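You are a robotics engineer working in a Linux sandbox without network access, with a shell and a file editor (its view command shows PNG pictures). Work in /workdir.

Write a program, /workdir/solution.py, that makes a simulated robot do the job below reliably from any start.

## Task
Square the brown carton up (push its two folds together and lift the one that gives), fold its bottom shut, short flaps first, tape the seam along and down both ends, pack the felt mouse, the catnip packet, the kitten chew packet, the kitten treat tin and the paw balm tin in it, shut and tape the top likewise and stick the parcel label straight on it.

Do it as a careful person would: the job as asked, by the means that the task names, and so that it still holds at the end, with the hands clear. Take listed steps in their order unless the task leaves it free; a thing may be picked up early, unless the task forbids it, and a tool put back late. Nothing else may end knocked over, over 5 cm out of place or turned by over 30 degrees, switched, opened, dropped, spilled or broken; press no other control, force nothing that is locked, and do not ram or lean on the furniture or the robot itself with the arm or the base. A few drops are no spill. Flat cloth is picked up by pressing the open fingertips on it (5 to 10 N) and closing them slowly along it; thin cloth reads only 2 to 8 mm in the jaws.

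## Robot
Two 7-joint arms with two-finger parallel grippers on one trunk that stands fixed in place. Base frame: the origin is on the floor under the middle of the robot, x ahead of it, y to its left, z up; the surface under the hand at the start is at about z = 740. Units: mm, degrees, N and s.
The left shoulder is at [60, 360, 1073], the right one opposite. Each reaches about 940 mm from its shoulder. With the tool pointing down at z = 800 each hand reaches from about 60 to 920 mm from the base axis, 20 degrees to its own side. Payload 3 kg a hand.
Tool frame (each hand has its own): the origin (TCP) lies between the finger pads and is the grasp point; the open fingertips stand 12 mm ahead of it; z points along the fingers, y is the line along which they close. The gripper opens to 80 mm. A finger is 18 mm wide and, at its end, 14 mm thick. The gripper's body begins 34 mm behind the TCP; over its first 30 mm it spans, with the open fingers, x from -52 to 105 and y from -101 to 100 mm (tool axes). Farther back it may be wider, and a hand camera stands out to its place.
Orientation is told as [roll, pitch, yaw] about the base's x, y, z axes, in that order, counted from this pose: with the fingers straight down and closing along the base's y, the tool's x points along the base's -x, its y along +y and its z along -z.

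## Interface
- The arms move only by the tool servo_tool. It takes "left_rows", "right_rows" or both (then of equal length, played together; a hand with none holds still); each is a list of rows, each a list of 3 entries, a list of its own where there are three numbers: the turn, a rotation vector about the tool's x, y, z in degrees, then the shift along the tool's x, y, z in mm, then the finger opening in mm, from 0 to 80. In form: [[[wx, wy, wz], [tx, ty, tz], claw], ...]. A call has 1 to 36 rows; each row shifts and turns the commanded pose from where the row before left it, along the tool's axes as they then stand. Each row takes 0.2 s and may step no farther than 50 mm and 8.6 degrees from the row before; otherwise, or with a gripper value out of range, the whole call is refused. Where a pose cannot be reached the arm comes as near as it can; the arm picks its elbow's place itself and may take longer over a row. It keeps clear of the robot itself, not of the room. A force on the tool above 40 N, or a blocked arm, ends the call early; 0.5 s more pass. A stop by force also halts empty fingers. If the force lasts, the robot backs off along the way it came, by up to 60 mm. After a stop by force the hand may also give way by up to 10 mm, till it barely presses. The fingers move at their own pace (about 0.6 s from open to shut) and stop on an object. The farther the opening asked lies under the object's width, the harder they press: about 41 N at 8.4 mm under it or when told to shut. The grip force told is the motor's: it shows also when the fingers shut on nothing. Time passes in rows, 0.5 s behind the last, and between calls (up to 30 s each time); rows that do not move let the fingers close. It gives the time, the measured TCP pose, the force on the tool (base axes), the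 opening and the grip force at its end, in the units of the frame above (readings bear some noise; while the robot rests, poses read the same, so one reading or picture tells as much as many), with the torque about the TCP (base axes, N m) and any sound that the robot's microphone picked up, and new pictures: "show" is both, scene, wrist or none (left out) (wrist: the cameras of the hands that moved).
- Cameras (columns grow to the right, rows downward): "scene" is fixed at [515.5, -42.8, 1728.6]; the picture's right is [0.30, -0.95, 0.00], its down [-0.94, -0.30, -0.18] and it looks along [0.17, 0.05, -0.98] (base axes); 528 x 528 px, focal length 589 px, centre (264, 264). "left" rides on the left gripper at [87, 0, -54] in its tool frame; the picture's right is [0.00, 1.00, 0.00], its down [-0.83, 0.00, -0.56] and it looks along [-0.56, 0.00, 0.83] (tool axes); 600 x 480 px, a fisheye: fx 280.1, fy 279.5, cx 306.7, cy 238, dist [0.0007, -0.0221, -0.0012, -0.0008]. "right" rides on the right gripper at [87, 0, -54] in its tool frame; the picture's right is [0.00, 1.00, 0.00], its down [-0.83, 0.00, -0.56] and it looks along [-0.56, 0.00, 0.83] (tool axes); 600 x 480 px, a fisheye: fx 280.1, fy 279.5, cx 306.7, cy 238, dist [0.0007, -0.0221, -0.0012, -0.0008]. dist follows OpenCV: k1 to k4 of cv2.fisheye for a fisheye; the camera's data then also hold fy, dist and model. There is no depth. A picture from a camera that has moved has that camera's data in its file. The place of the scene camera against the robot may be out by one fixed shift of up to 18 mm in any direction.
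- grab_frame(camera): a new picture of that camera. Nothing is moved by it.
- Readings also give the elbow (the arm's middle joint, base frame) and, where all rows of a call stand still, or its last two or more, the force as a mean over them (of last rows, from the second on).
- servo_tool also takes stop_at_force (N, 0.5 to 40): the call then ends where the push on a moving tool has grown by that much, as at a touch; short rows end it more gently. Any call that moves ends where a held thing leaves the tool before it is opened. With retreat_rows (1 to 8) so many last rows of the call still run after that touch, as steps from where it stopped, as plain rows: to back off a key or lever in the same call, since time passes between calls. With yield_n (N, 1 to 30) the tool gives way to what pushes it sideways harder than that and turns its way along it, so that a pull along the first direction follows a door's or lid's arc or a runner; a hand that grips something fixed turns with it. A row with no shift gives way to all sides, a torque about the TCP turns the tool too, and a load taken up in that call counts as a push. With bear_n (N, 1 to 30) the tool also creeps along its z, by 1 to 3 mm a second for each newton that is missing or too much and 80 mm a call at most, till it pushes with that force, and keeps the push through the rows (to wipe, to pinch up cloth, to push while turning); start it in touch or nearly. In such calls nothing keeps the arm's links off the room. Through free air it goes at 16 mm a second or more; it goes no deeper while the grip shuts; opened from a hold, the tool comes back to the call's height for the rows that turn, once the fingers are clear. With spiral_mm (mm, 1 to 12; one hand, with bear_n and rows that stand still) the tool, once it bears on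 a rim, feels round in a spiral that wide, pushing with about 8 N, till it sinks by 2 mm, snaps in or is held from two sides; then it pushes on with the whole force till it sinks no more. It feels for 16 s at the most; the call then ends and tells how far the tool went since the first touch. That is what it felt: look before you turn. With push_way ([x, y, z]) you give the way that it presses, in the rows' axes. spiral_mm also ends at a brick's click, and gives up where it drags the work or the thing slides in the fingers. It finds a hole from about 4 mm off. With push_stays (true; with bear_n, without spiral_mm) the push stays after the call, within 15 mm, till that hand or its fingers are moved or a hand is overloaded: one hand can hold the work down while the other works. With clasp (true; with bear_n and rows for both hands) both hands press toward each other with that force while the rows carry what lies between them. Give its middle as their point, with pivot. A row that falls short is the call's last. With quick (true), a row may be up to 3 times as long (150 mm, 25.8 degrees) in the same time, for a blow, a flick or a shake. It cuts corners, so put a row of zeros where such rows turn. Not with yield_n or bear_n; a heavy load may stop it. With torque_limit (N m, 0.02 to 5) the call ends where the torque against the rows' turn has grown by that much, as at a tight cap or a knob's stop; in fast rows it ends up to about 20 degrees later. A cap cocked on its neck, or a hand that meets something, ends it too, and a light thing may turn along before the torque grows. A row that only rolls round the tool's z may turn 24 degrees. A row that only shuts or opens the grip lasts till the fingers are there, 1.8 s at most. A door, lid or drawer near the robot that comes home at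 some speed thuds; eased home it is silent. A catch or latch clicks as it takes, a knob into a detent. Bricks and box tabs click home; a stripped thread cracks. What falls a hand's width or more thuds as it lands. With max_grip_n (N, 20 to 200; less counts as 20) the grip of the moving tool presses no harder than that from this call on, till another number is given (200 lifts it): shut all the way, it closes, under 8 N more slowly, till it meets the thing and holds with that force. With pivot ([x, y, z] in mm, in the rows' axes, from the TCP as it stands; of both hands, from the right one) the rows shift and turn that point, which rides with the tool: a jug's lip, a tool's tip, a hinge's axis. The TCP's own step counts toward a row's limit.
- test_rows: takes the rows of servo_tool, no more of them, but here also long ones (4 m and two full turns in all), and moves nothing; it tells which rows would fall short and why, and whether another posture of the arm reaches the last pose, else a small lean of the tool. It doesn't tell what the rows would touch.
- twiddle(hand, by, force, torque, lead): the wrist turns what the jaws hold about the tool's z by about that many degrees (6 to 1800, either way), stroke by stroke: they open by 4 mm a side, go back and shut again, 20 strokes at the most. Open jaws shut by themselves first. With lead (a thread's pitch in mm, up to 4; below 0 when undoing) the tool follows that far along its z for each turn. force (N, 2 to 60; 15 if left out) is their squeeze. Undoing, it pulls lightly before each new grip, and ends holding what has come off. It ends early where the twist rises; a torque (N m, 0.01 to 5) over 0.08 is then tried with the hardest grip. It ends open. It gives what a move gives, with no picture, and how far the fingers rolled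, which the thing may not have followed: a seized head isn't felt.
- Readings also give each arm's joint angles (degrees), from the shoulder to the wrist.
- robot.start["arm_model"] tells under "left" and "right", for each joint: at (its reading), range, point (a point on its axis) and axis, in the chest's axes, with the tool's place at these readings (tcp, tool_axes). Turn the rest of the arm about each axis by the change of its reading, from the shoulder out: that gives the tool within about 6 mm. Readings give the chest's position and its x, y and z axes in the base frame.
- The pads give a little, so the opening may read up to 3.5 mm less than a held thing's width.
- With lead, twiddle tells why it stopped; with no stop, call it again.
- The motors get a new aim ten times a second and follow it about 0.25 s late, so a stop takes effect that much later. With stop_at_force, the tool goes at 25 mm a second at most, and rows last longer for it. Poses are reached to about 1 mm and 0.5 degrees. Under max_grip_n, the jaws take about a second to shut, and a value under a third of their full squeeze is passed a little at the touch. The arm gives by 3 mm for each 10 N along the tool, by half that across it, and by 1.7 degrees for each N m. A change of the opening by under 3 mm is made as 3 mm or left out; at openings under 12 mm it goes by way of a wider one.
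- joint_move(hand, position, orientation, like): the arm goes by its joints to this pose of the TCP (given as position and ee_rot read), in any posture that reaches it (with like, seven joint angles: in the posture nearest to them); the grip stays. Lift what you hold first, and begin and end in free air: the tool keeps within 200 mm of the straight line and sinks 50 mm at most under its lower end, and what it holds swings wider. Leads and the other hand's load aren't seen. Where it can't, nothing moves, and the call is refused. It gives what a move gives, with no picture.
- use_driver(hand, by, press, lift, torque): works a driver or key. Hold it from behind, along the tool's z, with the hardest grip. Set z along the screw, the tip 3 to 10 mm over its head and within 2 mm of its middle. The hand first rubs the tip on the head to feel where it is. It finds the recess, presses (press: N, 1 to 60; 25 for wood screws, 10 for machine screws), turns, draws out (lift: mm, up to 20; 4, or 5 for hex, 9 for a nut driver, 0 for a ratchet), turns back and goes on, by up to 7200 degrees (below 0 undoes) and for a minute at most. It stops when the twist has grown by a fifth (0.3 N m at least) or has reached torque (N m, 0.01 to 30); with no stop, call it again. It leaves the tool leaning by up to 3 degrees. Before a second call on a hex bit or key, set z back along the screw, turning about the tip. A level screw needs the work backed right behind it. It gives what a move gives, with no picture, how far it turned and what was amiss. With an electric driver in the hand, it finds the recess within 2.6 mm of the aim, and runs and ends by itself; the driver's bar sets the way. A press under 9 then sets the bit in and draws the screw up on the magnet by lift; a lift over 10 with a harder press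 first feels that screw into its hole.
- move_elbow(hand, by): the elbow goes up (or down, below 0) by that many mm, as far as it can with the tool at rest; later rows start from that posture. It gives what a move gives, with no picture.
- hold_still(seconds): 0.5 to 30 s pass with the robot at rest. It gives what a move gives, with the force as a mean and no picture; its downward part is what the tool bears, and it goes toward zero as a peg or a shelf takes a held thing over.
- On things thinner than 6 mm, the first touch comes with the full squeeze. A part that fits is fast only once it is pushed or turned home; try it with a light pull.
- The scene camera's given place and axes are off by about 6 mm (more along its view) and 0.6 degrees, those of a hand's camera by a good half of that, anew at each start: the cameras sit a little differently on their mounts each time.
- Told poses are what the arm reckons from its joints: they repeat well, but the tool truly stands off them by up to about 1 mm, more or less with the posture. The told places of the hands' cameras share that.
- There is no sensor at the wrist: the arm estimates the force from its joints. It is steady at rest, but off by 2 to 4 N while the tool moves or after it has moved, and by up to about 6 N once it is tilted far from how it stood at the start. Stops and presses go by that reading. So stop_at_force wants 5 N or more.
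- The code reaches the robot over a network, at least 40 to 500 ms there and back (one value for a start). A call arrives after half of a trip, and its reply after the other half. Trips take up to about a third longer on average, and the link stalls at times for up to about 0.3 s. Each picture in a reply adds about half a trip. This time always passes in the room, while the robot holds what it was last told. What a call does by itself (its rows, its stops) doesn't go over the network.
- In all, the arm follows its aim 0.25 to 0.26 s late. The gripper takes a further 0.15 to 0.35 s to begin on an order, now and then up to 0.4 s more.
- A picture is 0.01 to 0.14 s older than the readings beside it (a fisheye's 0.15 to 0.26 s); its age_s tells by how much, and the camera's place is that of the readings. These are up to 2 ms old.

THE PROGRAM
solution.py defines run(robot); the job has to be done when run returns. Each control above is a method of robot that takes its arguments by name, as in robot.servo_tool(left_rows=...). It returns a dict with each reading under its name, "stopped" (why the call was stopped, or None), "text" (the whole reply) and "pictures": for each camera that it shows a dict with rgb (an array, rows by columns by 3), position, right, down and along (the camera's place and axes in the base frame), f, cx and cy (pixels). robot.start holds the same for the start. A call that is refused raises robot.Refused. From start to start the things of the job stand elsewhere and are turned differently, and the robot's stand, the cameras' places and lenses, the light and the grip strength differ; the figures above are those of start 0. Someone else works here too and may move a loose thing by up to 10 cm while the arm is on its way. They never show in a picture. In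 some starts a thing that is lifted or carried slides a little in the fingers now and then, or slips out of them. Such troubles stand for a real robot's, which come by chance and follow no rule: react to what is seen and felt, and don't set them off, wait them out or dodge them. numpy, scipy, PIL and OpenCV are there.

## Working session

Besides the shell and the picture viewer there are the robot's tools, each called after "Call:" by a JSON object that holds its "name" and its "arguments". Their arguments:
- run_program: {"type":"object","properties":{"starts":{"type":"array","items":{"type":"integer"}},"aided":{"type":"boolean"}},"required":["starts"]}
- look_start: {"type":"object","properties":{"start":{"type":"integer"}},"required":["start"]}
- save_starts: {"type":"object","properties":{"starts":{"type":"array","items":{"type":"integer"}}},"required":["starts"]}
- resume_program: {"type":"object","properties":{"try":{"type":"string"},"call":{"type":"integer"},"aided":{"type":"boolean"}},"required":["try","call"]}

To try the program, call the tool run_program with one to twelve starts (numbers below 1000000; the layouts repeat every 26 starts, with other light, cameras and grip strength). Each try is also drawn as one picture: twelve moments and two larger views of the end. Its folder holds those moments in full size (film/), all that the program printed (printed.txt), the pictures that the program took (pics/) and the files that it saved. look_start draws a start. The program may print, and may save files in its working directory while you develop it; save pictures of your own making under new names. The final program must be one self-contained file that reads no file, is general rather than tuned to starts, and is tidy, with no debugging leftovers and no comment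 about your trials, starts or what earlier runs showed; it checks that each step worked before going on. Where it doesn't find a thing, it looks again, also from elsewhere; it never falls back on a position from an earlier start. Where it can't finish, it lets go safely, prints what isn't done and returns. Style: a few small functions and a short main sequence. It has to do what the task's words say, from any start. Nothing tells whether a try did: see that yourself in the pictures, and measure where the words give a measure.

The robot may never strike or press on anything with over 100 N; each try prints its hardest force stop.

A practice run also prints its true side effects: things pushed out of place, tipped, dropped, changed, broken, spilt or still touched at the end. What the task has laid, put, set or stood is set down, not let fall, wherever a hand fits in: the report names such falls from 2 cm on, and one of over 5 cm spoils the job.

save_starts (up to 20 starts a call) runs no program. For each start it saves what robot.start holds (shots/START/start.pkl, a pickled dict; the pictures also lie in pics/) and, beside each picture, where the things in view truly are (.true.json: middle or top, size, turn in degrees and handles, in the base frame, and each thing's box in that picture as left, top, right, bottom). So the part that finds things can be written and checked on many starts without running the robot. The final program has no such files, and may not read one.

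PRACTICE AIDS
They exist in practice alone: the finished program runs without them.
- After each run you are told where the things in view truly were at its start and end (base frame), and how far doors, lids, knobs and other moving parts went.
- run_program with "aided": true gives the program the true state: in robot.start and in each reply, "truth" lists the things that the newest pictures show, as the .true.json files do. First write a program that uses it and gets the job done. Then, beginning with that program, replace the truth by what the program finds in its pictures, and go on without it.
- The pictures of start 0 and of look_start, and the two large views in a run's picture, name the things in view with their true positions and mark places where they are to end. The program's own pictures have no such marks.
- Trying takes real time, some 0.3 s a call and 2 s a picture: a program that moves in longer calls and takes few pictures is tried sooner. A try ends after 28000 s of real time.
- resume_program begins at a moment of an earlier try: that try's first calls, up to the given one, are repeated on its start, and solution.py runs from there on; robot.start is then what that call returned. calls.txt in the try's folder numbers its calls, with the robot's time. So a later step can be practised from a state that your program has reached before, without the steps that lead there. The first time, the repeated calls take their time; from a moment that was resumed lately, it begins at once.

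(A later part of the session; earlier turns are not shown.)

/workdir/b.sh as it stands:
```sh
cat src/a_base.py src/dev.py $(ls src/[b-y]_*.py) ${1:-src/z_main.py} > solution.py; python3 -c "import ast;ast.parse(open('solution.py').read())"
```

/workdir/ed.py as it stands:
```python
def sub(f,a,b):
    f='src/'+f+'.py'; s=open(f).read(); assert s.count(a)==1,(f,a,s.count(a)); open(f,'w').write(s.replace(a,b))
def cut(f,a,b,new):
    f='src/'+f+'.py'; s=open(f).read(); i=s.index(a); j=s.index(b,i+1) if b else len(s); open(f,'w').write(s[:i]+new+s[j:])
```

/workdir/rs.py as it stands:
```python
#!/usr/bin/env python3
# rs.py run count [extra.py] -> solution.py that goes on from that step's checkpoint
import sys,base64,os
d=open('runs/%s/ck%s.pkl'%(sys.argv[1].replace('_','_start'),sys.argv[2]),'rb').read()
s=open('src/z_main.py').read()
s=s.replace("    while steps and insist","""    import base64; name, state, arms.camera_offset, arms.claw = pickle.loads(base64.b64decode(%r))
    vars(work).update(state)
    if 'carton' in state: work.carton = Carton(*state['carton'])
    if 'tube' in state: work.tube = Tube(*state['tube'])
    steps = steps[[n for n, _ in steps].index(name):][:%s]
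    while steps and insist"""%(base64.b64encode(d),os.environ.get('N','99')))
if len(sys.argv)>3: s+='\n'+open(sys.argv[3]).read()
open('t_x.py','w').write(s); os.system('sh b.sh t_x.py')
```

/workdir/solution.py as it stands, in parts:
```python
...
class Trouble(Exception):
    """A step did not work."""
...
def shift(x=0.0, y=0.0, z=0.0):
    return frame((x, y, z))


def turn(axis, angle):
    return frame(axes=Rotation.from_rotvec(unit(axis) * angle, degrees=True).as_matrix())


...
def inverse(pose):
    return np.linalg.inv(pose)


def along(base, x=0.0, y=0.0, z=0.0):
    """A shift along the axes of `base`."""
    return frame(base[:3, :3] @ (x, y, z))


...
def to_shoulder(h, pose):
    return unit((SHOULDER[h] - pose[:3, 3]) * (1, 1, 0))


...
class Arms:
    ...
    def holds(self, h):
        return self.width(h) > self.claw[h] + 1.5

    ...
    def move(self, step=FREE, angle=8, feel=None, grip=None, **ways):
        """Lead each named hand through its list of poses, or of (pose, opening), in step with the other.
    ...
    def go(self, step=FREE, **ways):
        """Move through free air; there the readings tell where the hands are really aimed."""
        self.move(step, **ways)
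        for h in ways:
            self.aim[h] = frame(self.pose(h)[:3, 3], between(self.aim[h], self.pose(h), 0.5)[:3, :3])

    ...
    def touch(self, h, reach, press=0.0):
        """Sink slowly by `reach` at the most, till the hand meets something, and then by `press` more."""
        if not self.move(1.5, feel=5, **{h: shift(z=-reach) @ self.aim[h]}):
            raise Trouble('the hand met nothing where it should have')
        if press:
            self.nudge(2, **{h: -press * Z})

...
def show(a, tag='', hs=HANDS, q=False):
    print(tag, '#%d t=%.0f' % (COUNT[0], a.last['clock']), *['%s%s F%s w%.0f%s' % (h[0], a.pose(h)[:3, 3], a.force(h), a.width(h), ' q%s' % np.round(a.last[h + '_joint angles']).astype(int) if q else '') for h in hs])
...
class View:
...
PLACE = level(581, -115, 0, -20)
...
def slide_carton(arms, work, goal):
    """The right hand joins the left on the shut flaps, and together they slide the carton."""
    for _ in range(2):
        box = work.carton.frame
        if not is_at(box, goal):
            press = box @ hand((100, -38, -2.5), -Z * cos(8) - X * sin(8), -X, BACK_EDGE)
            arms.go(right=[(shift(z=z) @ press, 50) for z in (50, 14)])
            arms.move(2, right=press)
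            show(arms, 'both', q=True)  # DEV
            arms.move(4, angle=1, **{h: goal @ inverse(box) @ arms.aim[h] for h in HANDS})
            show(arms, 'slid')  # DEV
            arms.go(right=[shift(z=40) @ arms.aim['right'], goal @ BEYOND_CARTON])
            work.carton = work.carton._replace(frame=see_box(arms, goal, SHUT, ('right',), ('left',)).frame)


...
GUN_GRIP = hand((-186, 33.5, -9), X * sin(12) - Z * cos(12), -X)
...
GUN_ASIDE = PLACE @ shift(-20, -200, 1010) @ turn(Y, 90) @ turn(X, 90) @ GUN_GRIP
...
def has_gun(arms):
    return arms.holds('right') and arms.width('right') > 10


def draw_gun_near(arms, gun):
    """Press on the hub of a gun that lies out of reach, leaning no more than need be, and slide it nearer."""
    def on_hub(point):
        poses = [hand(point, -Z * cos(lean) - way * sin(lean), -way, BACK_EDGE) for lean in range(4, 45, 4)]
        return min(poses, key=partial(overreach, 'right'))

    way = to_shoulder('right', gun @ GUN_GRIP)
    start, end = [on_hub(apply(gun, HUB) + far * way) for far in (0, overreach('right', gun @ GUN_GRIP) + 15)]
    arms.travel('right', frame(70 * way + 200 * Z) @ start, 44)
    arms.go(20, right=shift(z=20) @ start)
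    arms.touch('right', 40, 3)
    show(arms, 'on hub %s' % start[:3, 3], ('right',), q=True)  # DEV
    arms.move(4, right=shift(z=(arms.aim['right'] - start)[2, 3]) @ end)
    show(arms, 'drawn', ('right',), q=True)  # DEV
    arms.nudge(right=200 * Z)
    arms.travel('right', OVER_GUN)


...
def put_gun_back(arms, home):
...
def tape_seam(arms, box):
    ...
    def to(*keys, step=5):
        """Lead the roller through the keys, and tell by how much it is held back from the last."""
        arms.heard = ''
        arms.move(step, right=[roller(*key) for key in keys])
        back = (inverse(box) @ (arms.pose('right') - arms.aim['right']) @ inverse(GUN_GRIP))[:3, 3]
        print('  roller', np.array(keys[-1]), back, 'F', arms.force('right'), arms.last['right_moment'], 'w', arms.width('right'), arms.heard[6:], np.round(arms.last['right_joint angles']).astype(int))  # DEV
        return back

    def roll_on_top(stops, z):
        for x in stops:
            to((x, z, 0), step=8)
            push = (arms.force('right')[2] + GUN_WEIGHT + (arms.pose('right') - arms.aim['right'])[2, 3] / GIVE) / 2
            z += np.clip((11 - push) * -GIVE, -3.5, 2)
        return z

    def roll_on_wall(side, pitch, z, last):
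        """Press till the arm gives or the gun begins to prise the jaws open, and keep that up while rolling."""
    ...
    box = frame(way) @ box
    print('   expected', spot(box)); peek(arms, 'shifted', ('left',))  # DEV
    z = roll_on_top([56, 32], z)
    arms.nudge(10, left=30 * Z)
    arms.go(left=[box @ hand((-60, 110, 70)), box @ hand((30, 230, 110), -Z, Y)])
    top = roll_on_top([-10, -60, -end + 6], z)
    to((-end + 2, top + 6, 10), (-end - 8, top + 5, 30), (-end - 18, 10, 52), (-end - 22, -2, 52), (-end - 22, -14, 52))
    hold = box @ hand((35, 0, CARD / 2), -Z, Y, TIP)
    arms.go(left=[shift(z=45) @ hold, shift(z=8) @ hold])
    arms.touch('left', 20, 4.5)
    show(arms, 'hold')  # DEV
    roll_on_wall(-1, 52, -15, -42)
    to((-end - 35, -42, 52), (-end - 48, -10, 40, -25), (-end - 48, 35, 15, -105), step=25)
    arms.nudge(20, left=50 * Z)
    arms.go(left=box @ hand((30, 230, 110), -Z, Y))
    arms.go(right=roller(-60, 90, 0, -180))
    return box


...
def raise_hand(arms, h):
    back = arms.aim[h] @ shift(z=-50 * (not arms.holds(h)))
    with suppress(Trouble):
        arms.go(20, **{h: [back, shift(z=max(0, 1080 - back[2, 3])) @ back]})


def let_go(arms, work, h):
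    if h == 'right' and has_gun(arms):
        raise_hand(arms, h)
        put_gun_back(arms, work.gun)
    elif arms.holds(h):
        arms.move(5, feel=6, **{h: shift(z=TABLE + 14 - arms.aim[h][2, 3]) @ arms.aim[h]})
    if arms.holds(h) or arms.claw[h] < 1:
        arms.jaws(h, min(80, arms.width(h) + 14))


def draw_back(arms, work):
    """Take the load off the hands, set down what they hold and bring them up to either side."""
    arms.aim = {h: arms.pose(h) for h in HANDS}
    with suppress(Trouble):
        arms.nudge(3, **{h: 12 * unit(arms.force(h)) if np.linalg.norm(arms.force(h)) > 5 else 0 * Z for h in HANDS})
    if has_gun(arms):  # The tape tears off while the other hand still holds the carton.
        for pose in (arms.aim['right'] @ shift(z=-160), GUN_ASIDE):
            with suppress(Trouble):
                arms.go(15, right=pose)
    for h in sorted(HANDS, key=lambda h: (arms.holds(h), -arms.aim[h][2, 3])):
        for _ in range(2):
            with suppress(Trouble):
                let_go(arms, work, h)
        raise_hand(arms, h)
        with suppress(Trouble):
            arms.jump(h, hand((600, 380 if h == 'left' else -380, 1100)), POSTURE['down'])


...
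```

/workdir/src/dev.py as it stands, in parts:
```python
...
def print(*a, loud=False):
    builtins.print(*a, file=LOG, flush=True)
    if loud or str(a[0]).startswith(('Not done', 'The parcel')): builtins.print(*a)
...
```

Call:
{"name": "resume_program", "arguments": {"try": "103_start74", "call": 114, "aided": true}}

```text
start 74: the program ran to its end; ended at 523 s after 118 calls; force stops 0; side effects: gift gun is still touched; picture: runs/107_start74/film.png
truly, at the start (base frame, mm): brown carton middle [678.0, -39.0, 742.0], turned -86.0 degrees; felt mouse middle [711.0, 123.0, 762.0], turned 0.0 degrees; brown carton inside top [639.0, -42.0, 828.0], turned -86.0 degrees; catnip packet middle [886.0, 263.0, 766.0], turned -88.0 degrees; kitten chew packet middle [802.0, 265.0, 767.0], turned -93.0 degrees; kitten treat tin middle [886.0, 143.0, 771.0], turned -90.0 degrees; paw balm tin middle [806.0, 165.0, 764.0], turned -90.0 degrees; parcel label middle [633.0, 247.0, 825.0], turned -90.0 degrees; label feeder middle [659.0, 247.0, 787.0], turned -90.0 degrees; brown carton back bottom flap middle [601.0, -215.0, 752.0], turned to 0.1 degrees (shut 90.0, open 0.0); goods board middle [750.0, 205.0, 745.0], turned -90.0 degrees; tea towel middle [500.0, 652.0, 882.0], its own corners [[333.0, 765.0, 880.0], [335.0, 761.0, 882.0], [342.0, 762.0, 883.0], [346.0, 762.0, 886.0]], 27% lying open; brown carton right bottom flap middle [606.0, -239.0, 745.0], turned to -0.1 degrees (shut 90.0, open 0.0); brown carton front bottom flap middle [590.0, -45.0, 742.0], turned to 0.0 degrees (shut 90.0, open 0.0); brown carton left bottom flap middle [592.0, -20.0, 749.0], turned to 0.1 degrees (shut 90.0, open 0.0); brown carton back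 wall middle [689.0, -209.0, 752.0], turned to 178.0 degrees (shut 90.0, open 0.0)
truly, at the end (base frame, mm): kitten treat tin middle [886.0, 143.0, 771.0], turned -90.0 degrees; parcel label middle [633.0, 247.0, 825.0], turned -90.0 degrees; blue tape gun middle [512.0, -273.0, 1160.0], turned -15.0 degrees; label feeder middle [659.0, 247.0, 787.0], turned -90.0 degrees; tea towel middle [500.0, 652.0, 882.0], its own corners [[333.0, 765.0, 880.0], [335.0, 761.0, 882.0], [342.0, 762.0, 883.0], [346.0, 762.0, 886.0]], 27% lying open; goods board middle [750.0, 205.0, 745.0], turned -90.0 degrees; ironing board middle [400.0, 650.0, 439.0], turned 0.0 degrees
truly, parts that move: brown carton back bottom flap turns from 90 (shut) to 0 (open) degrees: 0.1 at the start, 0.1 to 90.3 on the way, 89.6 at the end; brown carton right bottom flap turns from 90 (shut) to 0 (open) degrees: -0.1 at the start, -0.1 to 90 on the way, 89.7 at the end; brown carton front bottom flap turns from 90 (shut) to 0 (open) degrees: 0 at the start, 0 to 90.3 on the way, 89.8 at the end; brown carton left bottom flap turns from 90 (shut) to 0 (open) degrees: 0.1 at the start, 0.1 to 90 on the way, 89.7 at the end; brown carton back wall turns from 90 (shut) to 0 (open) degrees: 178 at the start, 91.5 to 178 on the way, 91.5 at the end; brown carton right wall turns from 90 (shut) to 0 (open) degrees: 88 at the start, 87.9 to 88.5 on the way, 88.5 at the end; brown carton front top flap turns from 90 (shut) to 0 (open) degrees: 0.6 at the start, -1.6 to 2.6 on the way, 2.5 at the end; brown carton left wall turns from 90 (shut) to 0 (open) degrees: 88 at the start, 87.8 to 88.5 on the way, 88.5 at the end
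FAILED #100 t=499 the hand met nothing where it should have | touch:189 < tape_seam:1069 < shut_and_tape:1106
Not done: shut and tape its bottom.
```

```bash
cd /workdir && sed -n '13,200p' runs/107_start74/log.txt | grep -v "roller \[1[12]" | cut -c1-170
```

```text
on hub [ 909.1 -189.7  808.8] #33 t=339 r[ 909.9 -189.6  809.4] F[-1.4 -0.7  4.3] w44 q[ -10   82   48   47  -67   41 -151]
drawn #34 t=347 r[ 783.2 -202.6  806.9] F[1.7 0.8 6. ] w44 q[ -23   67   52   78  -58   58 -148]
SEE 8 #39 t=357 tape gun [788.4 -77.5 122.4] q0.30 err  
on hub [ 801.7 -194.5  806.6] #43 t=373 r[ 802.9 -195.3  807.1] F[-1.2  0.7  6.1] w44 q[  -9   61   31   72  -35   52 -159]
drawn #44 t=376 r[ 753.2 -200.7  806.9] F[2.7 0.3 0.6] w44 q[ -13   53   32   88  -36   45 -155]
SEE 9 #49 t=386 tape gun [742.2 -82.1 123.9] q0.33 err  
both #51 t=393 l[479.  -40.  932.8] F[ 2.1  0.7 -0.8] w50 q[ 40  15   4 120  -1  44  24] r[ 634.4 -132.7  932.1] F[-0.1  1.8  9.8] w50 q[  1  26  22 106  -5  56  44]
slid #52 t=397 l[498.3 -84.6 934. ] F[2.3 1.3 1.8] w50 r[ 654.4 -180.   931.5] F[-3.4  5.1  6.9] w50
SEE 10 #55 t=399 carton [ 578.1 -114.8  -21.     2.6   89.6   89.8   88.1   87.4] q0.22 err [-0.2  2.5  0.   0.2] bb85 fb85 lb89 lt0 rb89 
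SEE 11 #58 t=404 tape gun [742.2 -82.2 123.9] q0.32 err  
SEE 12 #61 t=411 tape gun [738.  -82.6 124. ] q0.32 err [-1.7 -1.2] 
  roller [131.6 -38.  -46. ] [0.6 0.6 1.1] F [ 0.3 -1.3 -2.3] [0.61, 0.04, 0.14] w 21.9  [ -6  55   6  67  84  75 106]
  roller [131.6 -38.  -46. ] [0.3 1.2 1.4] F [ 0.6 -1.2 -1.9] [0.62, 0.09, 0.21] w 21.9  [ -6  54   6  67  84  74 106]
  roller [107.6  17.   -5. ] [0.5 0.6 1.3] F [ 2.9 -0.2 -3.3] [0.82, 0.04, 0.49] w 21.9  rip [ -4  17  10 107  91  61  63]
  roller [103.6  11.    0. ] [ 1.2 -0.8  2.4] F [ 2.9 -1.2  1.7] [0.71, 0.15, 0.44] w 21.9  [ -4  14  10 111  93  59  57]
  roller [103.6   9.6   0. ] [ 1.2 -0.7  3.8] F [ 3.2 -1.1  6. ] [0.72, 0.24, 0.45] w 21.9  [ -4  14  10 111  93  59  57]
  roller [103.6   9.4   0. ] [ 1.2 -0.7  4. ] F [ 3.3 -1.2  6. ] [0.72, 0.25, 0.44] w 21.9  [ -4  14  10 111  93  59  57]
  roller [70.   9.4  0. ] [ 0.8 -1.9  3.4] F [ 3.6 -1.2  2.9] [0.8, 0.21, 0.5] w 21.9  rip [ -3   9  11 117  96  58  55]
  roller [64.  15.5  0. ] [ 0.5 -0.5  0.6] F [ 1.4 -0.1 -2.4] [0.74, 0.15, 0.35] w 21.9  [ -3   8  12 118  96  58  55]
   expected (np.float64(628.0), np.float64(-133.8666272229626), np.float64(-20.972391910355686))
peek shifted [ 574.9 -112.3  -20.     1.6] (array([-68.3, 357.5,  -9.3]), np.float64(20.0), 0) l F[ 1.5  1.5 -1.2] w49.5 r F[ 0.4 -2.1 -3.1] w21.9
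SEE 13 #89 t=467 shifted None q0.00 err  
  roller [56.   8.5  0. ] [ 2.3 -0.4  1.5] F [ 1.5 -1.9 -1.1] [0.54, 0.02, 0.57] w 21.9  rip [ -4  15  10 110  93  59  57]
  roller [32.   6.2  0. ] [ 2.  -0.5  1.2] F [ 2.6 -0.3 -3.3] [0.79, 0.04, 0.42] w 21.9  [ -4  12  11 115  95  59  55]
  roller [-10.    3.3   0. ] [ 1.3 -0.2  0. ] F [ 2.5 -0.6 -3.9] [0.72, 0.2, 0.46] w 21.9  [ -3   6  12 122  98  58  52]
   #95 NOTE heard: snap, thud
  roller [-60.   -0.2   0. ] [ 2.2 -0.9  0.3] F [ 2.7 -0.7 -3.2] [0.7, 0.13, 0.75] w 21.9  snap, thud [ -1   0  13 130 102  57  50]
  roller [-107.6   -3.5    0. ] [ 1.9 -1.   1.3] F [ 2.  -0.2 -3. ] [0.83, 0.29, 0.53] w 21.9  [  0  -6  15 138 107  56  48]
  roller [-135.6  -14.    52. ] [1.9 0.6 1.6] F [ 2.9  0.1 -1.6] [0.65, 0.35, 0.62] w 21.9  [  8 -26  34 163 152  52 -22]
FAILED #100 t=499 the hand met nothing where it should have | touch:189 < tape_seam:1069 < shut_and_tape:1106
end #100 t=499 l[ 661.  -145.9  919.6] F[ 1.5  0.8 -1.2] w50 q[ 42  56  -2  54   2  70 -72] r[ 389.   -32.7 1047. ] F[ 2.5 -0.9 -1.5] w22 q[  8 -26  34 163 152  52 -22]
SEE 14 #103 t=499 failed None q0.00 err  
While trying to shut and tape its bottom: the hand met nothing where it should have.
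   #105 tight right [ 61 -52 -33 174 144  26 -47] draw_back
   #105 NOTE right hand out of reach, approached as far as the arm can: row 8 (row 8: the arm would meet the robot's body; short by 14.0 mm and 0.0 degrees)
   #106 tight right [ 93 -77 -69 125 164 -33 -62] draw_back
   #106 NOTE right hand out of reach, approached as far as the arm can: row 17 (row 17: joint 5, 6 at its end (1 is at the shoulder); short by 16.0 mm and 3.0 degrees)
   #107 NOTE left hand out of reach, approached as far as the arm can: row 8 (row 8: the arm is stretched; short by 10.0 mm and 0.0 degrees)
gun away #109 t=515 r[ 491.  -261.3 1168.6] F[ 1.5 -2.3 -3. ] w22 q[ 93 -77 -69 125 163 -33 -62]
   #110 NOTE right hand out of reach, approached as far as the arm can: row 1 (row 1: joint 5, 6 at its end (1 is at the shoulder); short by 19.0 mm and 8.0 degrees)
   #111 tight right [ 93 -76 -67 124 164 -33 -61] swing_gun_home
   #111 NOTE right hand out of reach, approached as far as the arm can: row 2 (row 2: joint 5, 6 at its end (1 is at the shoulder); short by 18.0 mm and 1.0 degrees)
gun away #112 t=519 r[ 490.7 -259.3 1184.3] F[ 1.4 -3.1 -3.3] w22 q[ 93 -76 -67 124 164 -33 -61]
   #113 tight right [ 93 -76 -67 124 164 -33 -61] put_gun_back
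   #113 NOTE right hand out of reach, approached as far as the arm can: row 1 (row 1: joint 5, 6 at its end (1 is at the shoulder); short by 19.0 mm and 8.0 degrees)
   #114 tight right [ 93 -75 -65 123 164 -33 -59] swing_gun_home
   #114 NOTE right hand out of reach, approached as far as the arm can: row 2 (row 2: joint 5, 6 at its end (1 is at the shoulder); short by 19.0 mm and 1.0 degrees)
Not done: shut and tape its bottom.
```

View /workdir/runs/107_start74/film.png

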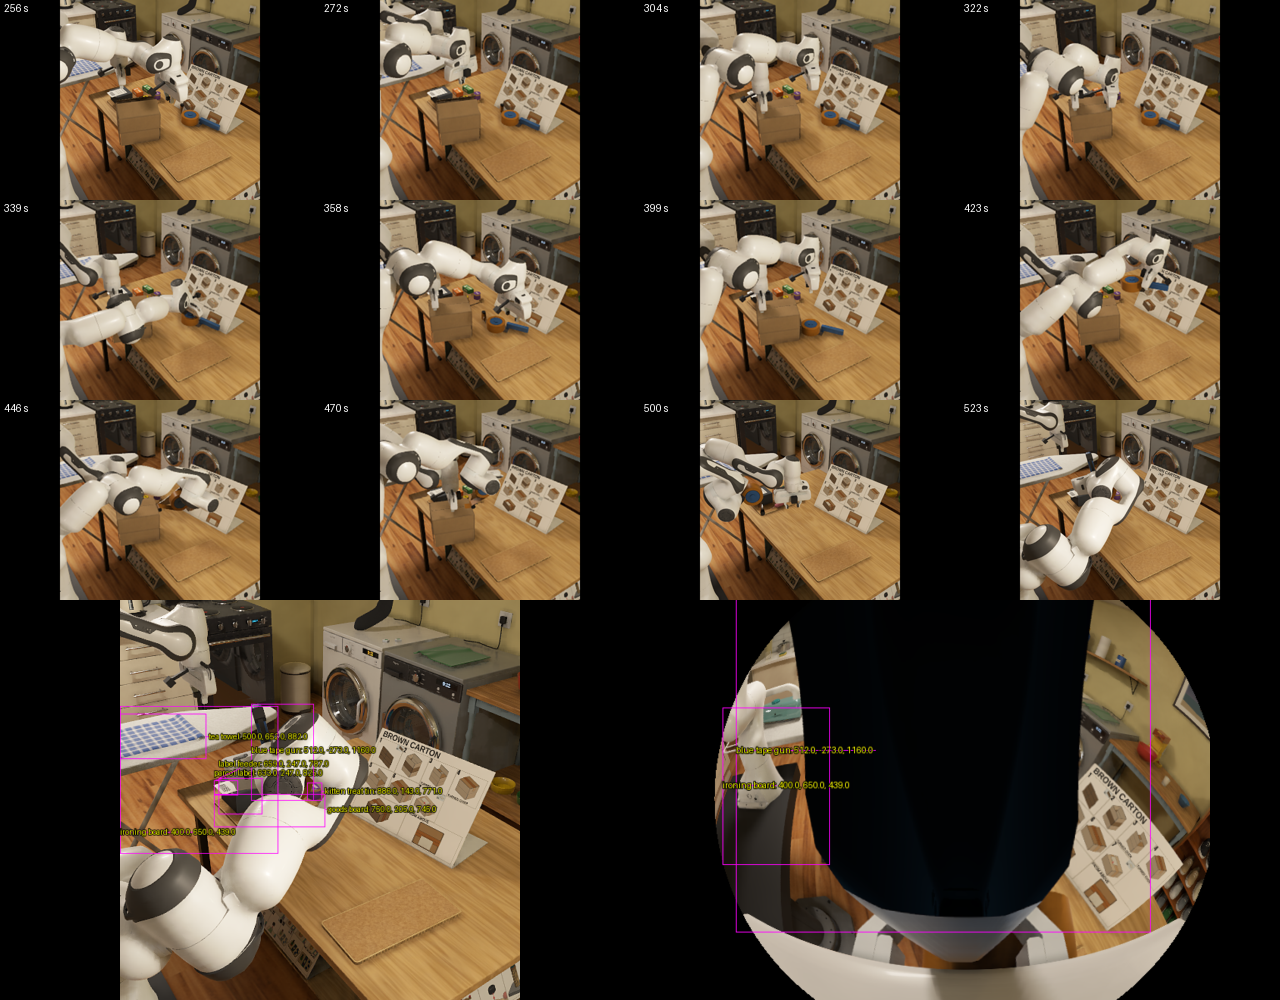

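```bash
cd /workdir && cat > k45.py <<'E'
import glob,re,numpy as np,collections
R=collections.defaultdict(list); sh=[]
for f in sorted(glob.glob('runs/09[0-9]*/log.txt')+glob.glob('runs/10[0-6]*/log.txt')):
    L=open(f).read().split('\n')
    for i,l in enumerate(L):
        if l.startswith('  roller'):
            v=[np.array(x.split(),float) for x in re.findall(r'\[([^\],]*)\]',l)[:3]]
            if v[0][2]==0 and v[0][0]!=64: R[round(v[0][0])].append((v[0][1],(v[2][2]+3+v[1][2]/.3)/2,f))
        if l.startswith('   expected') and L[i+1].startswith('peek'):
            e=np.array(re.findall(r'64\(([^)]*)\)',l),float); t=np.array(re.findall(r'\[([^\]]*)\]',L[i+1])[0].split(),float)
            sh.append((*(t[:3]-e),float(re.findall(r'l F\[([^\]]*)\]',L[i+1])[0].split()[2])))
for k,v in R.items():
    a=np.array([x[:2] for x in v]); print(k,len(a),'z',np.percentile(a[:,0],[0,5,50,100]).round(1),'push',np.percentile(a[:,1],[0,2,5,50,100]).round(1))
print(np.percentile(sh,[0,5,50,95,100],axis=0).round(1))
E
python3 k45.py
```

```text
104 195 z [ 6.1  7.2  9.2 11. ] push [-1.5  0.5  1.2 10.1 12.5]
70 65 z [ 5.7  6.7  8.  10.1] push [ 9.4 10.1 10.3 11.7 14. ]
56 65 z [ 5.9  6.5  8.2 10.1] push [ 8.9  9.1  9.5 10.6 12.6]
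32 65 z [5.6 6.3 7.9 9.8] push [ 9.7 10.1 10.3 11.2 13.3]
-10 65 z [ 5.7  6.4  8.  10.2] push [10.  10.5 10.8 11.5 13.1]
-60 65 z [5.7 6.4 8.1 9.9] push [ 9.6 10.1 10.2 11.7 13.4]
-108 65 z [ 5.7  6.4  8.1 10. ] push [ 5.4  5.6  6.8 11.2 12.7]
[[-3.4 -4.1 -1.1  6.1]
 [-2.2 -3.  -0.9  7. ]
 [ 0.  -0.9 -0.1  8.9]
 [ 2.6  0.9  1.  11. ]
 [ 3.1  1.4  1.5 11.7]]
```

```bash
cd /workdir && cat > e1.py <<'E'
from ed import *
sub('d_tape','''    way = to_shoulder('right', gun @ GUN_GRIP)
''','''    way, hold = to_shoulder('right', gun @ GUN_GRIP), arms.aim['left']
''')
sub('d_tape','''    arms.touch('right', 40, 3)
''','''    arms.touch('right', 40, 3)
    arms.move(2, left=hold)  # The stop at the touch also eases the hand that holds the flaps down.
''')
sub('d_tape','''            z += np.clip((11 - push)''','''            if x < 100 and push < 4:
                raise Trouble('the roller has lost the carton')
            z += np.clip((11 - push)''')
sub('d_tape','''    arms.go(left=[shift(z=45) @ hold, shift(z=8) @ hold])
    arms.touch('left', 20, 4.5)
    show(arms, 'hold')  # DEV
    roll_on_wall(-1, 52, -15, -42)
    to((-end - 35, -42, 52), (-end - 48, -10, 40, -25), (-end - 48, 35, 15, -105), step=25)
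''','''    try:
        arms.go(left=[shift(z=45) @ hold, shift(z=8) @ hold])
        arms.touch('left', 20, 4.5)
        show(arms, 'hold')  # DEV
        roll_on_wall(-1, 52, -15, -42)
    finally:
        to((-end - 35, -42, 52), (-end - 48, -10, 40, -25), (-end - 48, 35, 15, -105), step=25)
''')
sub('z_main','''        for pose in (arms.aim['right'] @ shift(z=-160), GUN_ASIDE):
''','''        aside = along(PLACE, y=-max(0, 160 + (inverse(PLACE) @ arms.aim['right'])[1, 3]))
        for pose in (aside @ arms.aim['right'], GUN_ASIDE):
''')
sub('z_main','''    if h == 'right' and has_gun(arms):
        raise_hand(arms, h)
        put_gun_back(arms, work.gun)
    elif arms.holds(h):
''','''    for _ in range(2):
        if h == 'right' and has_gun(arms):
            raise_hand(arms, h)
            with suppress(Trouble):
                put_gun_back(arms, work.gun)
    if arms.holds(h):
''')
E
python3 e1.py && N=1 python3 rs.py 103_74 114; python3 - <<'E'
import solution as S, numpy as np
r=S.PLACE@S.shift(0,0,920)@S.turn(S.Y,90)@S.turn(S.X,90)@S.GUN_GRIP
print(S.inverse(S.PLACE)@r)
E
```

```text
[[  -0.     1.    -0.    33.5]
 [   0.2    0.     1.     9. ]
 [   1.     0.    -0.2 1106. ]
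 [   0.     0.     0.     1. ]]
```

```bash
cd /workdir && cat > e1.py <<'E'
from ed import *
sub('z_main','''        aside = along(PLACE, y=-max(0, 160 + (inverse(PLACE) @ arms.aim['right'])[1, 3]))
        for pose in (aside @ arms.aim['right'], GUN_ASIDE):
''','''        off_seam = max(0, 160 + (inverse(PLACE) @ arms.aim['right'])[1, 3])
        for pose in (arms.aim['right'] @ shift(z=-off_seam), GUN_ASIDE):
''')
E
python3 e1.py && N=1 python3 rs.py 103_74 114
```

```text
(no output)
```

Call:
{"name": "resume_program", "arguments": {"try": "103_start74", "call": 114, "aided": true}}

```text
start 74: the program ran to its end; ended at 559 s after 135 calls; force stops 0; side effects: none; picture: runs/108_start74/film.png
truly, at the start (base frame, mm): brown carton middle [678.0, -39.0, 742.0], turned -86.0 degrees; felt mouse middle [711.0, 123.0, 762.0], turned 0.0 degrees; brown carton inside top [639.0, -42.0, 828.0], turned -86.0 degrees; catnip packet middle [886.0, 263.0, 766.0], turned -88.0 degrees; kitten chew packet middle [802.0, 265.0, 767.0], turned -93.0 degrees; kitten treat tin middle [886.0, 143.0, 771.0], turned -90.0 degrees; paw balm tin middle [806.0, 165.0, 764.0], turned -90.0 degrees; parcel label middle [633.0, 247.0, 825.0], turned -90.0 degrees; label feeder middle [659.0, 247.0, 787.0], turned -90.0 degrees; brown carton back bottom flap middle [601.0, -215.0, 752.0], turned to 0.1 degrees (shut 90.0, open 0.0); goods board middle [750.0, 205.0, 745.0], turned -90.0 degrees; tea towel middle [500.0, 652.0, 882.0], its own corners [[333.0, 765.0, 880.0], [335.0, 761.0, 882.0], [342.0, 762.0, 883.0], [346.0, 762.0, 886.0]], 27% lying open; brown carton right bottom flap middle [606.0, -239.0, 745.0], turned to -0.1 degrees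 (shut 90.0, open 0.0); brown carton front bottom flap middle [590.0, -45.0, 742.0], turned to 0.0 degrees (shut 90.0, open 0.0); brown carton left bottom flap middle [592.0, -20.0, 749.0], turned to 0.1 degrees (shut 90.0, open 0.0); brown carton back wall middle [689.0, -209.0, 752.0], turned to 178.0 degrees (shut 90.0, open 0.0)
truly, at the end (base frame, mm): brown carton middle [600.0, -209.0, 871.0], turned -20.0 degrees; felt mouse middle [711.0, 123.0, 762.0], turned 0.0 degrees; brown carton inside top [630.0, -128.0, 911.0], turned -20.0 degrees; catnip packet middle [886.0, 263.0, 766.0], turned -88.0 degrees; kitten chew packet middle [802.0, 265.0, 767.0], turned -93.0 degrees; kitten treat tin middle [886.0, 143.0, 771.0], turned -90.0 degrees; paw balm tin middle [806.0, 165.0, 764.0], turned -90.0 degrees; parcel label middle [633.0, 247.0, 825.0], turned -90.0 degrees; brown carton front bottom flap middle [615.0, -168.0, 917.0], turned to 90.2 degrees (shut 90.0, open 0.0); brown carton right bottom flap middle [698.0, -151.0, 913.0], turned to 90.0 degrees (shut 90.0, open 0.0); brown carton left bottom flap middle [568.0, -106.0, 913.0], turned to 90.0 degrees (shut 90.0, open 0.0); brown carton right wall middle [738.0, -168.0, 871.0], turned to 87.8 degrees (shut 90.0, open 0.0); label feeder middle [659.0, 247.0, 787.0], turned -90.0 degrees; brown carton back bottom flap middle [651.0, -89.0, 917.0], turned to 90.2 degrees (shut 90.0, open 0.0); blue tape gun middle [711.0, -466.0, 779.0], turned 0.0 degrees; brown carton front top flap middle [601.0, -206.0, 783.0], turned to 4.1 degrees (shut 90.0, open 0.0)
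truly, parts that move: brown carton back bottom flap turns from 90 (shut) to 0 (open) degrees: 0.1 at the start, 0.1 to 90.3 on the way, 90.2 at the end; brown carton right bottom flap turns from 90 (shut) to 0 (open) degrees: -0.1 at the start, -0.1 to 90 on the way, 90 at the end; brown carton front bottom flap turns from 90 (shut) to 0 (open) degrees: 0 at the start, 0 to 90.3 on the way, 90.2 at the end; brown carton left bottom flap turns from 90 (shut) to 0 (open) degrees: 0.1 at the start, 0.1 to 90 on the way, 90 at the end; brown carton back wall turns from 90 (shut) to 0 (open) degrees: 178 at the start, 92 to 178 on the way, 92.2 at the end; brown carton right wall turns from 90 (shut) to 0 (open) degrees: 88 at the start, 87.8 to 88 on the way, 87.8 at the end; brown carton front top flap turns from 90 (shut) to 0 (open) degrees: 0.6 at the start, -2.1 to 14.7 on the way, 4.1 at the end; brown carton left wall turns from 90 (shut) to 0 (open) degrees: 88 at the start, 87.8 to 88 on the way, 87.8 at the end
The parcel is done.
```

```bash
cd /workdir && sh b.sh && cp -r src old/src_108
```

```text
(no output)
```

Call:
{"name": "run_program", "arguments": {"starts": [70,79,81,87,88,89,90,91,92,93], "aided": true}}

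```text
start 70: the program ran to its end; ended at 1069 s after 534 calls; force stops 0; side effects: none; picture: runs/109_start70/film.png
truly, at the start (base frame, mm): brown carton middle [647.0, -37.0, 742.0], turned -98.0 degrees; felt mouse middle [661.0, 173.0, 762.0], turned 0.0 degrees; brown carton inside top [608.0, -32.0, 828.0], turned -98.0 degrees; catnip packet middle [836.0, 313.0, 766.0], turned -88.0 degrees; kitten chew packet middle [752.0, 315.0, 767.0], turned -93.0 degrees; kitten treat tin middle [836.0, 193.0, 771.0], turned -90.0 degrees; paw balm tin middle [756.0, 215.0, 764.0], turned -90.0 degrees; parcel label middle [583.0, 297.0, 825.0], turned -90.0 degrees; label feeder middle [609.0, 297.0, 787.0], turned -90.0 degrees; brown carton back bottom flap middle [535.0, -193.0, 752.0], turned to 0.0 degrees (shut 90.0, open 0.0); brown carton left bottom flap middle [566.0, 0.0, 749.0], turned to 0.0 degrees (shut 90.0, open 0.0); brown carton front bottom flap middle [559.0, -25.0, 742.0], turned to 0.0 degrees (shut 90.0, open 0.0); brown carton back wall middle [623.0, -205.0, 752.0], turned to 178.0 degrees (shut 90.0, open 0.0); brown carton left wall middle [650.0, -12.0, 749.0], turned to 2.0 degrees (shut 90.0, open 0.0); brown carton right bottom flap middle [535.0, -218.0, 745.0], turned to -0.0 degrees (shut 90.0, open 0.0); brown carton right wall middle [619.0, -230.0, 745.0], turned to 2.0 degrees (shut 90.0, open 0.0)
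truly, at the end (base frame, mm): brown carton middle [596.0, -216.0, 787.0], turned 160.0 degrees; parcel label middle [607.0, -174.0, 835.0], turned -110.0 degrees; label feeder middle [609.0, 297.0, 787.0], turned -90.0 degrees; brown carton front top flap middle [611.0, -175.0, 833.0], turned to 90.2 degrees (shut 90.0, open 0.0); brown carton left top flap middle [687.0, -159.0, 829.0], turned to 89.9 degrees (shut 90.0, open 0.0); blue tape gun middle [764.0, -450.0, 779.0], turned 0.0 degrees; brown carton right top flap middle [559.0, -108.0, 829.0], turned to 89.9 degrees (shut 90.0, open 0.0); goods board middle [700.0, 255.0, 745.0], turned -90.0 degrees; brown carton back top flap middle [635.0, -91.0, 833.0], turned to 90.2 degrees (shut 90.0, open 0.0); brown carton left wall middle [728.0, -172.0, 787.0], turned to 87.7 degrees (shut 90.0, open 0.0); tape gun board middle [771.0, -449.0, 745.0], turned -92.0 degrees; tea towel middle [450.0, 702.0, 882.0], its own corners [[283.0, 815.0, 880.0], [285.0, 811.0, 882.0], [292.0, 812.0, 883.0], [296.0, 812.0, 886.0]], 27% lying open; brown carton right wall middle [518.0, -94.0, 787.0], turned to 87.7 degrees (shut 90.0, open 0.0)
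truly, parts that move: brown carton back bottom flap turns from 90 (shut) to 0 (open) degrees: 0 at the start, -35 to 90.3 on the way, 90 at the end; brown carton left bottom flap turns from 90 (shut) to 0 (open) degrees: 0 at the start, 0 to 91.9 on the way, 89.7 at the end; brown carton front bottom flap turns from 90 (shut) to 0 (open) degrees: 0 at the start, -1.5 to 90.3 on the way, 90 at the end; brown carton back wall turns from 90 (shut) to 0 (open) degrees: 178 at the start, 55 to 178 on the way, 92.3 at the end; brown carton left wall turns from 90 (shut) to 0 (open) degrees: 2 at the start, 2 to 125 on the way, 87.7 at the end; brown carton right bottom flap turns from 90 (shut) to 0 (open) degrees: -0 at the start, -0 to 91.6 on the way, 89.7 at the end; brown carton right wall turns from 90 (shut) to 0 (open) degrees: 2 at the start, 2 to 125 on the way, 87.7 at the end; brown carton right top flap turns from 90 (shut) to 0 (open) degrees: -0 at the start, -0 to 91.5 on the way, 89.9 at the end
FAILED #203 t=424 the felt mouse is not well in the fingers | pick:1369 < pack:1437
peek labelled [ 623.  -133.5  -20.    -1.9] (array([ -1.2, -43.5,   0.7]), np.float64(0.0), 0) l F[-1.  -1.4 -0.6] w14.4 r F[-0.7 -1.3 -0.8] w43.9
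The parcel is done.

start 79: the program ran to its end; ended at 1119 s after 591 calls; force stops 0; side effects: none; picture: runs/109_start79/film.png
truly, at the start (base frame, mm): brown carton middle [667.0, 25.0, 742.0], turned -110.0 degrees; felt mouse middle [661.0, 223.0, 762.0], turned 0.0 degrees; brown carton inside top [630.0, 39.0, 828.0], turned -110.0 degrees; catnip packet middle [836.0, 363.0, 766.0], turned -88.0 degrees; kitten chew packet middle [752.0, 365.0, 767.0], turned -93.0 degrees; kitten treat tin middle [836.0, 243.0, 771.0], turned -90.0 degrees; paw balm tin middle [756.0, 265.0, 764.0], turned -90.0 degrees; parcel label middle [583.0, 347.0, 825.0], turned -90.0 degrees; brown carton back bottom flap middle [525.0, -103.0, 752.0], turned to 0.0 degrees (shut 90.0, open 0.0); brown carton back wall middle [608.0, -134.0, 752.0], turned to 178.0 degrees (shut 90.0, open 0.0); label feeder middle [609.0, 347.0, 787.0], turned -90.0 degrees; brown carton front bottom flap middle [584.0, 56.0, 742.0], turned to 0.0 degrees (shut 90.0, open 0.0); brown carton left bottom flap middle [596.0, 78.0, 749.0], turned to 0.0 degrees (shut 90.0, open 0.0); brown carton back top flap middle [691.0, -165.0, 752.0], turned to 0.0 degrees (shut 90.0, open 0.0); brown carton left wall middle [676.0, 49.0, 749.0], turned to 2.0 degrees (shut 90.0, open 0.0); brown carton front top flap middle [750.0, -5.0, 742.0], turned to 0.0 degrees (shut 90.0, open 0.0)
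truly, at the end (base frame, mm): brown carton middle [601.0, -215.0, 787.0], turned 161.0 degrees; parcel label middle [611.0, -172.0, 835.0], turned -109.0 degrees; label feeder middle [609.0, 347.0, 787.0], turned -90.0 degrees; brown carton front top flap middle [615.0, -174.0, 833.0], turned to 90.2 degrees (shut 90.0, open 0.0); blue tape gun middle [684.0, -361.0, 779.0], turned 5.0 degrees; brown carton left top flap middle [691.0, -155.0, 829.0], turned to 89.9 degrees (shut 90.0, open 0.0); tape gun board middle [692.0, -360.0, 745.0], turned -88.0 degrees; goods board middle [700.0, 305.0, 745.0], turned -90.0 degrees; brown carton right top flap middle [561.0, -108.0, 829.0], turned to 89.9 degrees (shut 90.0, open 0.0); brown carton back top flap middle [637.0, -89.0, 833.0], turned to 90.2 degrees (shut 90.0, open 0.0); brown carton left wall middle [732.0, -167.0, 787.0], turned to 87.7 degrees (shut 90.0, open 0.0); brown carton right wall middle [520.0, -96.0, 787.0], turned to 87.7 degrees (shut 90.0, open 0.0)
truly, parts that move: brown carton back bottom flap turns from 90 (shut) to 0 (open) degrees: 0 at the start, -35.4 to 90.3 on the way, 90 at the end; brown carton back wall turns from 90 (shut) to 0 (open) degrees: 178 at the start, 54.7 to 178 on the way, 92.3 at the end; brown carton front bottom flap turns from 90 (shut) to 0 (open) degrees: 0 at the start, -1.5 to 90.3 on the way, 90 at the end; brown carton left bottom flap turns from 90 (shut) to 0 (open) degrees: 0 at the start, 0 to 91.2 on the way, 89.7 at the end; brown carton back top flap turns from 90 (shut) to 0 (open) degrees: 0 at the start, -35 to 90.3 on the way, 90.2 at the end; brown carton left wall turns from 90 (shut) to 0 (open) degrees: 2 at the start, 2 to 125.3 on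 the way, 87.7 at the end; brown carton front top flap turns from 90 (shut) to 0 (open) degrees: 0 at the start, -1.5 to 90.3 on the way, 90.2 at the end; brown carton right bottom flap turns from 90 (shut) to 0 (open) degrees: -0 at the start, -0 to 90.8 on the way, 89.7 at the end
FAILED #233 t=451 stopped in row 6 (left hand): the held thing left the tool; the commanded pose is now the  | move:171 < pick:1371 < pack:1437
FAILED #275 t=535 the hand met something on its way to the catnip packet | pick:1363 < pack:1437
FAILED #371 t=696 the kitten treat tin is not well in the fingers | pick:1369 < pack:1437
peek labelled [ 626.  -131.9  -19.    -2.3] (array([ -1.2, -42.8,   0.7]), np.float64(0.0), 0) l F[ 1.7 -0.3  2.4] w14.4 r F[-0.1 -0.2  0. ] w44.1
The parcel is done.

start 81: the program ran to its end; ended at 1029 s after 546 calls; force stops 0; side effects: none; picture: runs/109_start81/film.png
truly, at the start (base frame, mm): brown carton middle [673.0, -16.0, 742.0], turned -83.0 degrees; felt mouse middle [661.0, 173.0, 762.0], turned 0.0 degrees; brown carton inside top [634.0, -21.0, 828.0], turned -83.0 degrees; catnip packet middle [836.0, 313.0, 766.0], turned -88.0 degrees; kitten chew packet middle [752.0, 315.0, 767.0], turned -93.0 degrees; kitten treat tin middle [836.0, 193.0, 771.0], turned -90.0 degrees; paw balm tin middle [756.0, 215.0, 764.0], turned -90.0 degrees; parcel label middle [583.0, 297.0, 825.0], turned -90.0 degrees; brown carton front bottom flap middle [585.0, -27.0, 742.0], turned to 0.0 degrees (shut 90.0, open 0.0); brown carton left bottom flap middle [585.0, -2.0, 749.0], turned to 0.0 degrees (shut 90.0, open 0.0); brown carton back bottom flap middle [606.0, -196.0, 752.0], turned to 0.0 degrees (shut 90.0, open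 0.0); brown carton right bottom flap middle [613.0, -220.0, 745.0], turned to -0.0 degrees (shut 90.0, open 0.0); brown carton left wall middle [670.0, 9.0, 749.0], turned to 2.0 degrees (shut 90.0, open 0.0); brown carton back wall middle [694.0, -185.0, 752.0], turned to 178.0 degrees (shut 90.0, open 0.0); brown carton right wall middle [697.0, -210.0, 745.0], turned to 2.0 degrees (shut 90.0, open 0.0); label feeder middle [609.0, 297.0, 787.0], turned -90.0 degrees
truly, at the end (base frame, mm): brown carton middle [600.0, -213.0, 787.0], turned 160.0 degrees; parcel label middle [614.0, -168.0, 835.0], turned -110.0 degrees; label feeder middle [609.0, 297.0, 787.0], turned -90.0 degrees; blue tape gun middle [666.0, -386.0, 779.0], turned 10.0 degrees; brown carton front top flap middle [615.0, -172.0, 833.0], turned to 90.2 degrees (shut 90.0, open 0.0); tape gun board middle [673.0, -385.0, 745.0], turned -83.0 degrees; brown carton left top flap middle [691.0, -156.0, 829.0], turned to 89.9 degrees (shut 90.0, open 0.0); brown carton right top flap middle [563.0, -105.0, 829.0], turned to 89.9 degrees (shut 90.0, open 0.0); goods board middle [700.0, 255.0, 745.0], turned -90.0 degrees; brown carton back top flap middle [640.0, -88.0, 833.0], turned to 90.2 degrees (shut 90.0, open 0.0); brown carton left wall middle [732.0, -169.0, 787.0], turned to 87.8 degrees (shut 90.0, open 0.0); brown carton right wall middle [522.0, -91.0, 787.0], turned to 87.8 degrees (shut 90.0, open 0.0)
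truly, parts that move: brown carton front bottom flap turns from 90 (shut) to 0 (open) degrees: 0 at the start, -1.5 to 90.3 on the way, 90 at the end; brown carton left bottom flap turns from 90 (shut) to 0 (open) degrees: 0 at the start, 0 to 90.8 on the way, 89.7 at the end; brown carton back bottom flap turns from 90 (shut) to 0 (open) degrees: 0 at the start, -34.9 to 90.3 on the way, 90 at the end; brown carton right bottom flap turns from 90 (shut) to 0 (open) degrees: -0 at the start, -0 to 90.7 on the way, 89.7 at the end; brown carton left wall turns from 90 (shut) to 0 (open) degrees: 2 at the start, 2 to 123.7 on the way, 87.8 at the end; brown carton back wall turns from 90 (shut) to 0 (open) degrees: 178 at the start, 56.3 to 178 on the way, 92.2 at the end; brown carton right wall turns from 90 (shut) to 0 (open) degrees: 2 at the start, 2 to 123.7 on the way, 87.8 at the end; brown carton right top flap turns from 90 (shut) to 0 (open) degrees: -0 at the start, -1.4 to 91.4 on the way, 89.9 at the end
FAILED #314 t=601 stopped in row 4 (left hand): the held thing left the tool; the commanded pose is now the  | move:171 < pick:1370 < pack:1437
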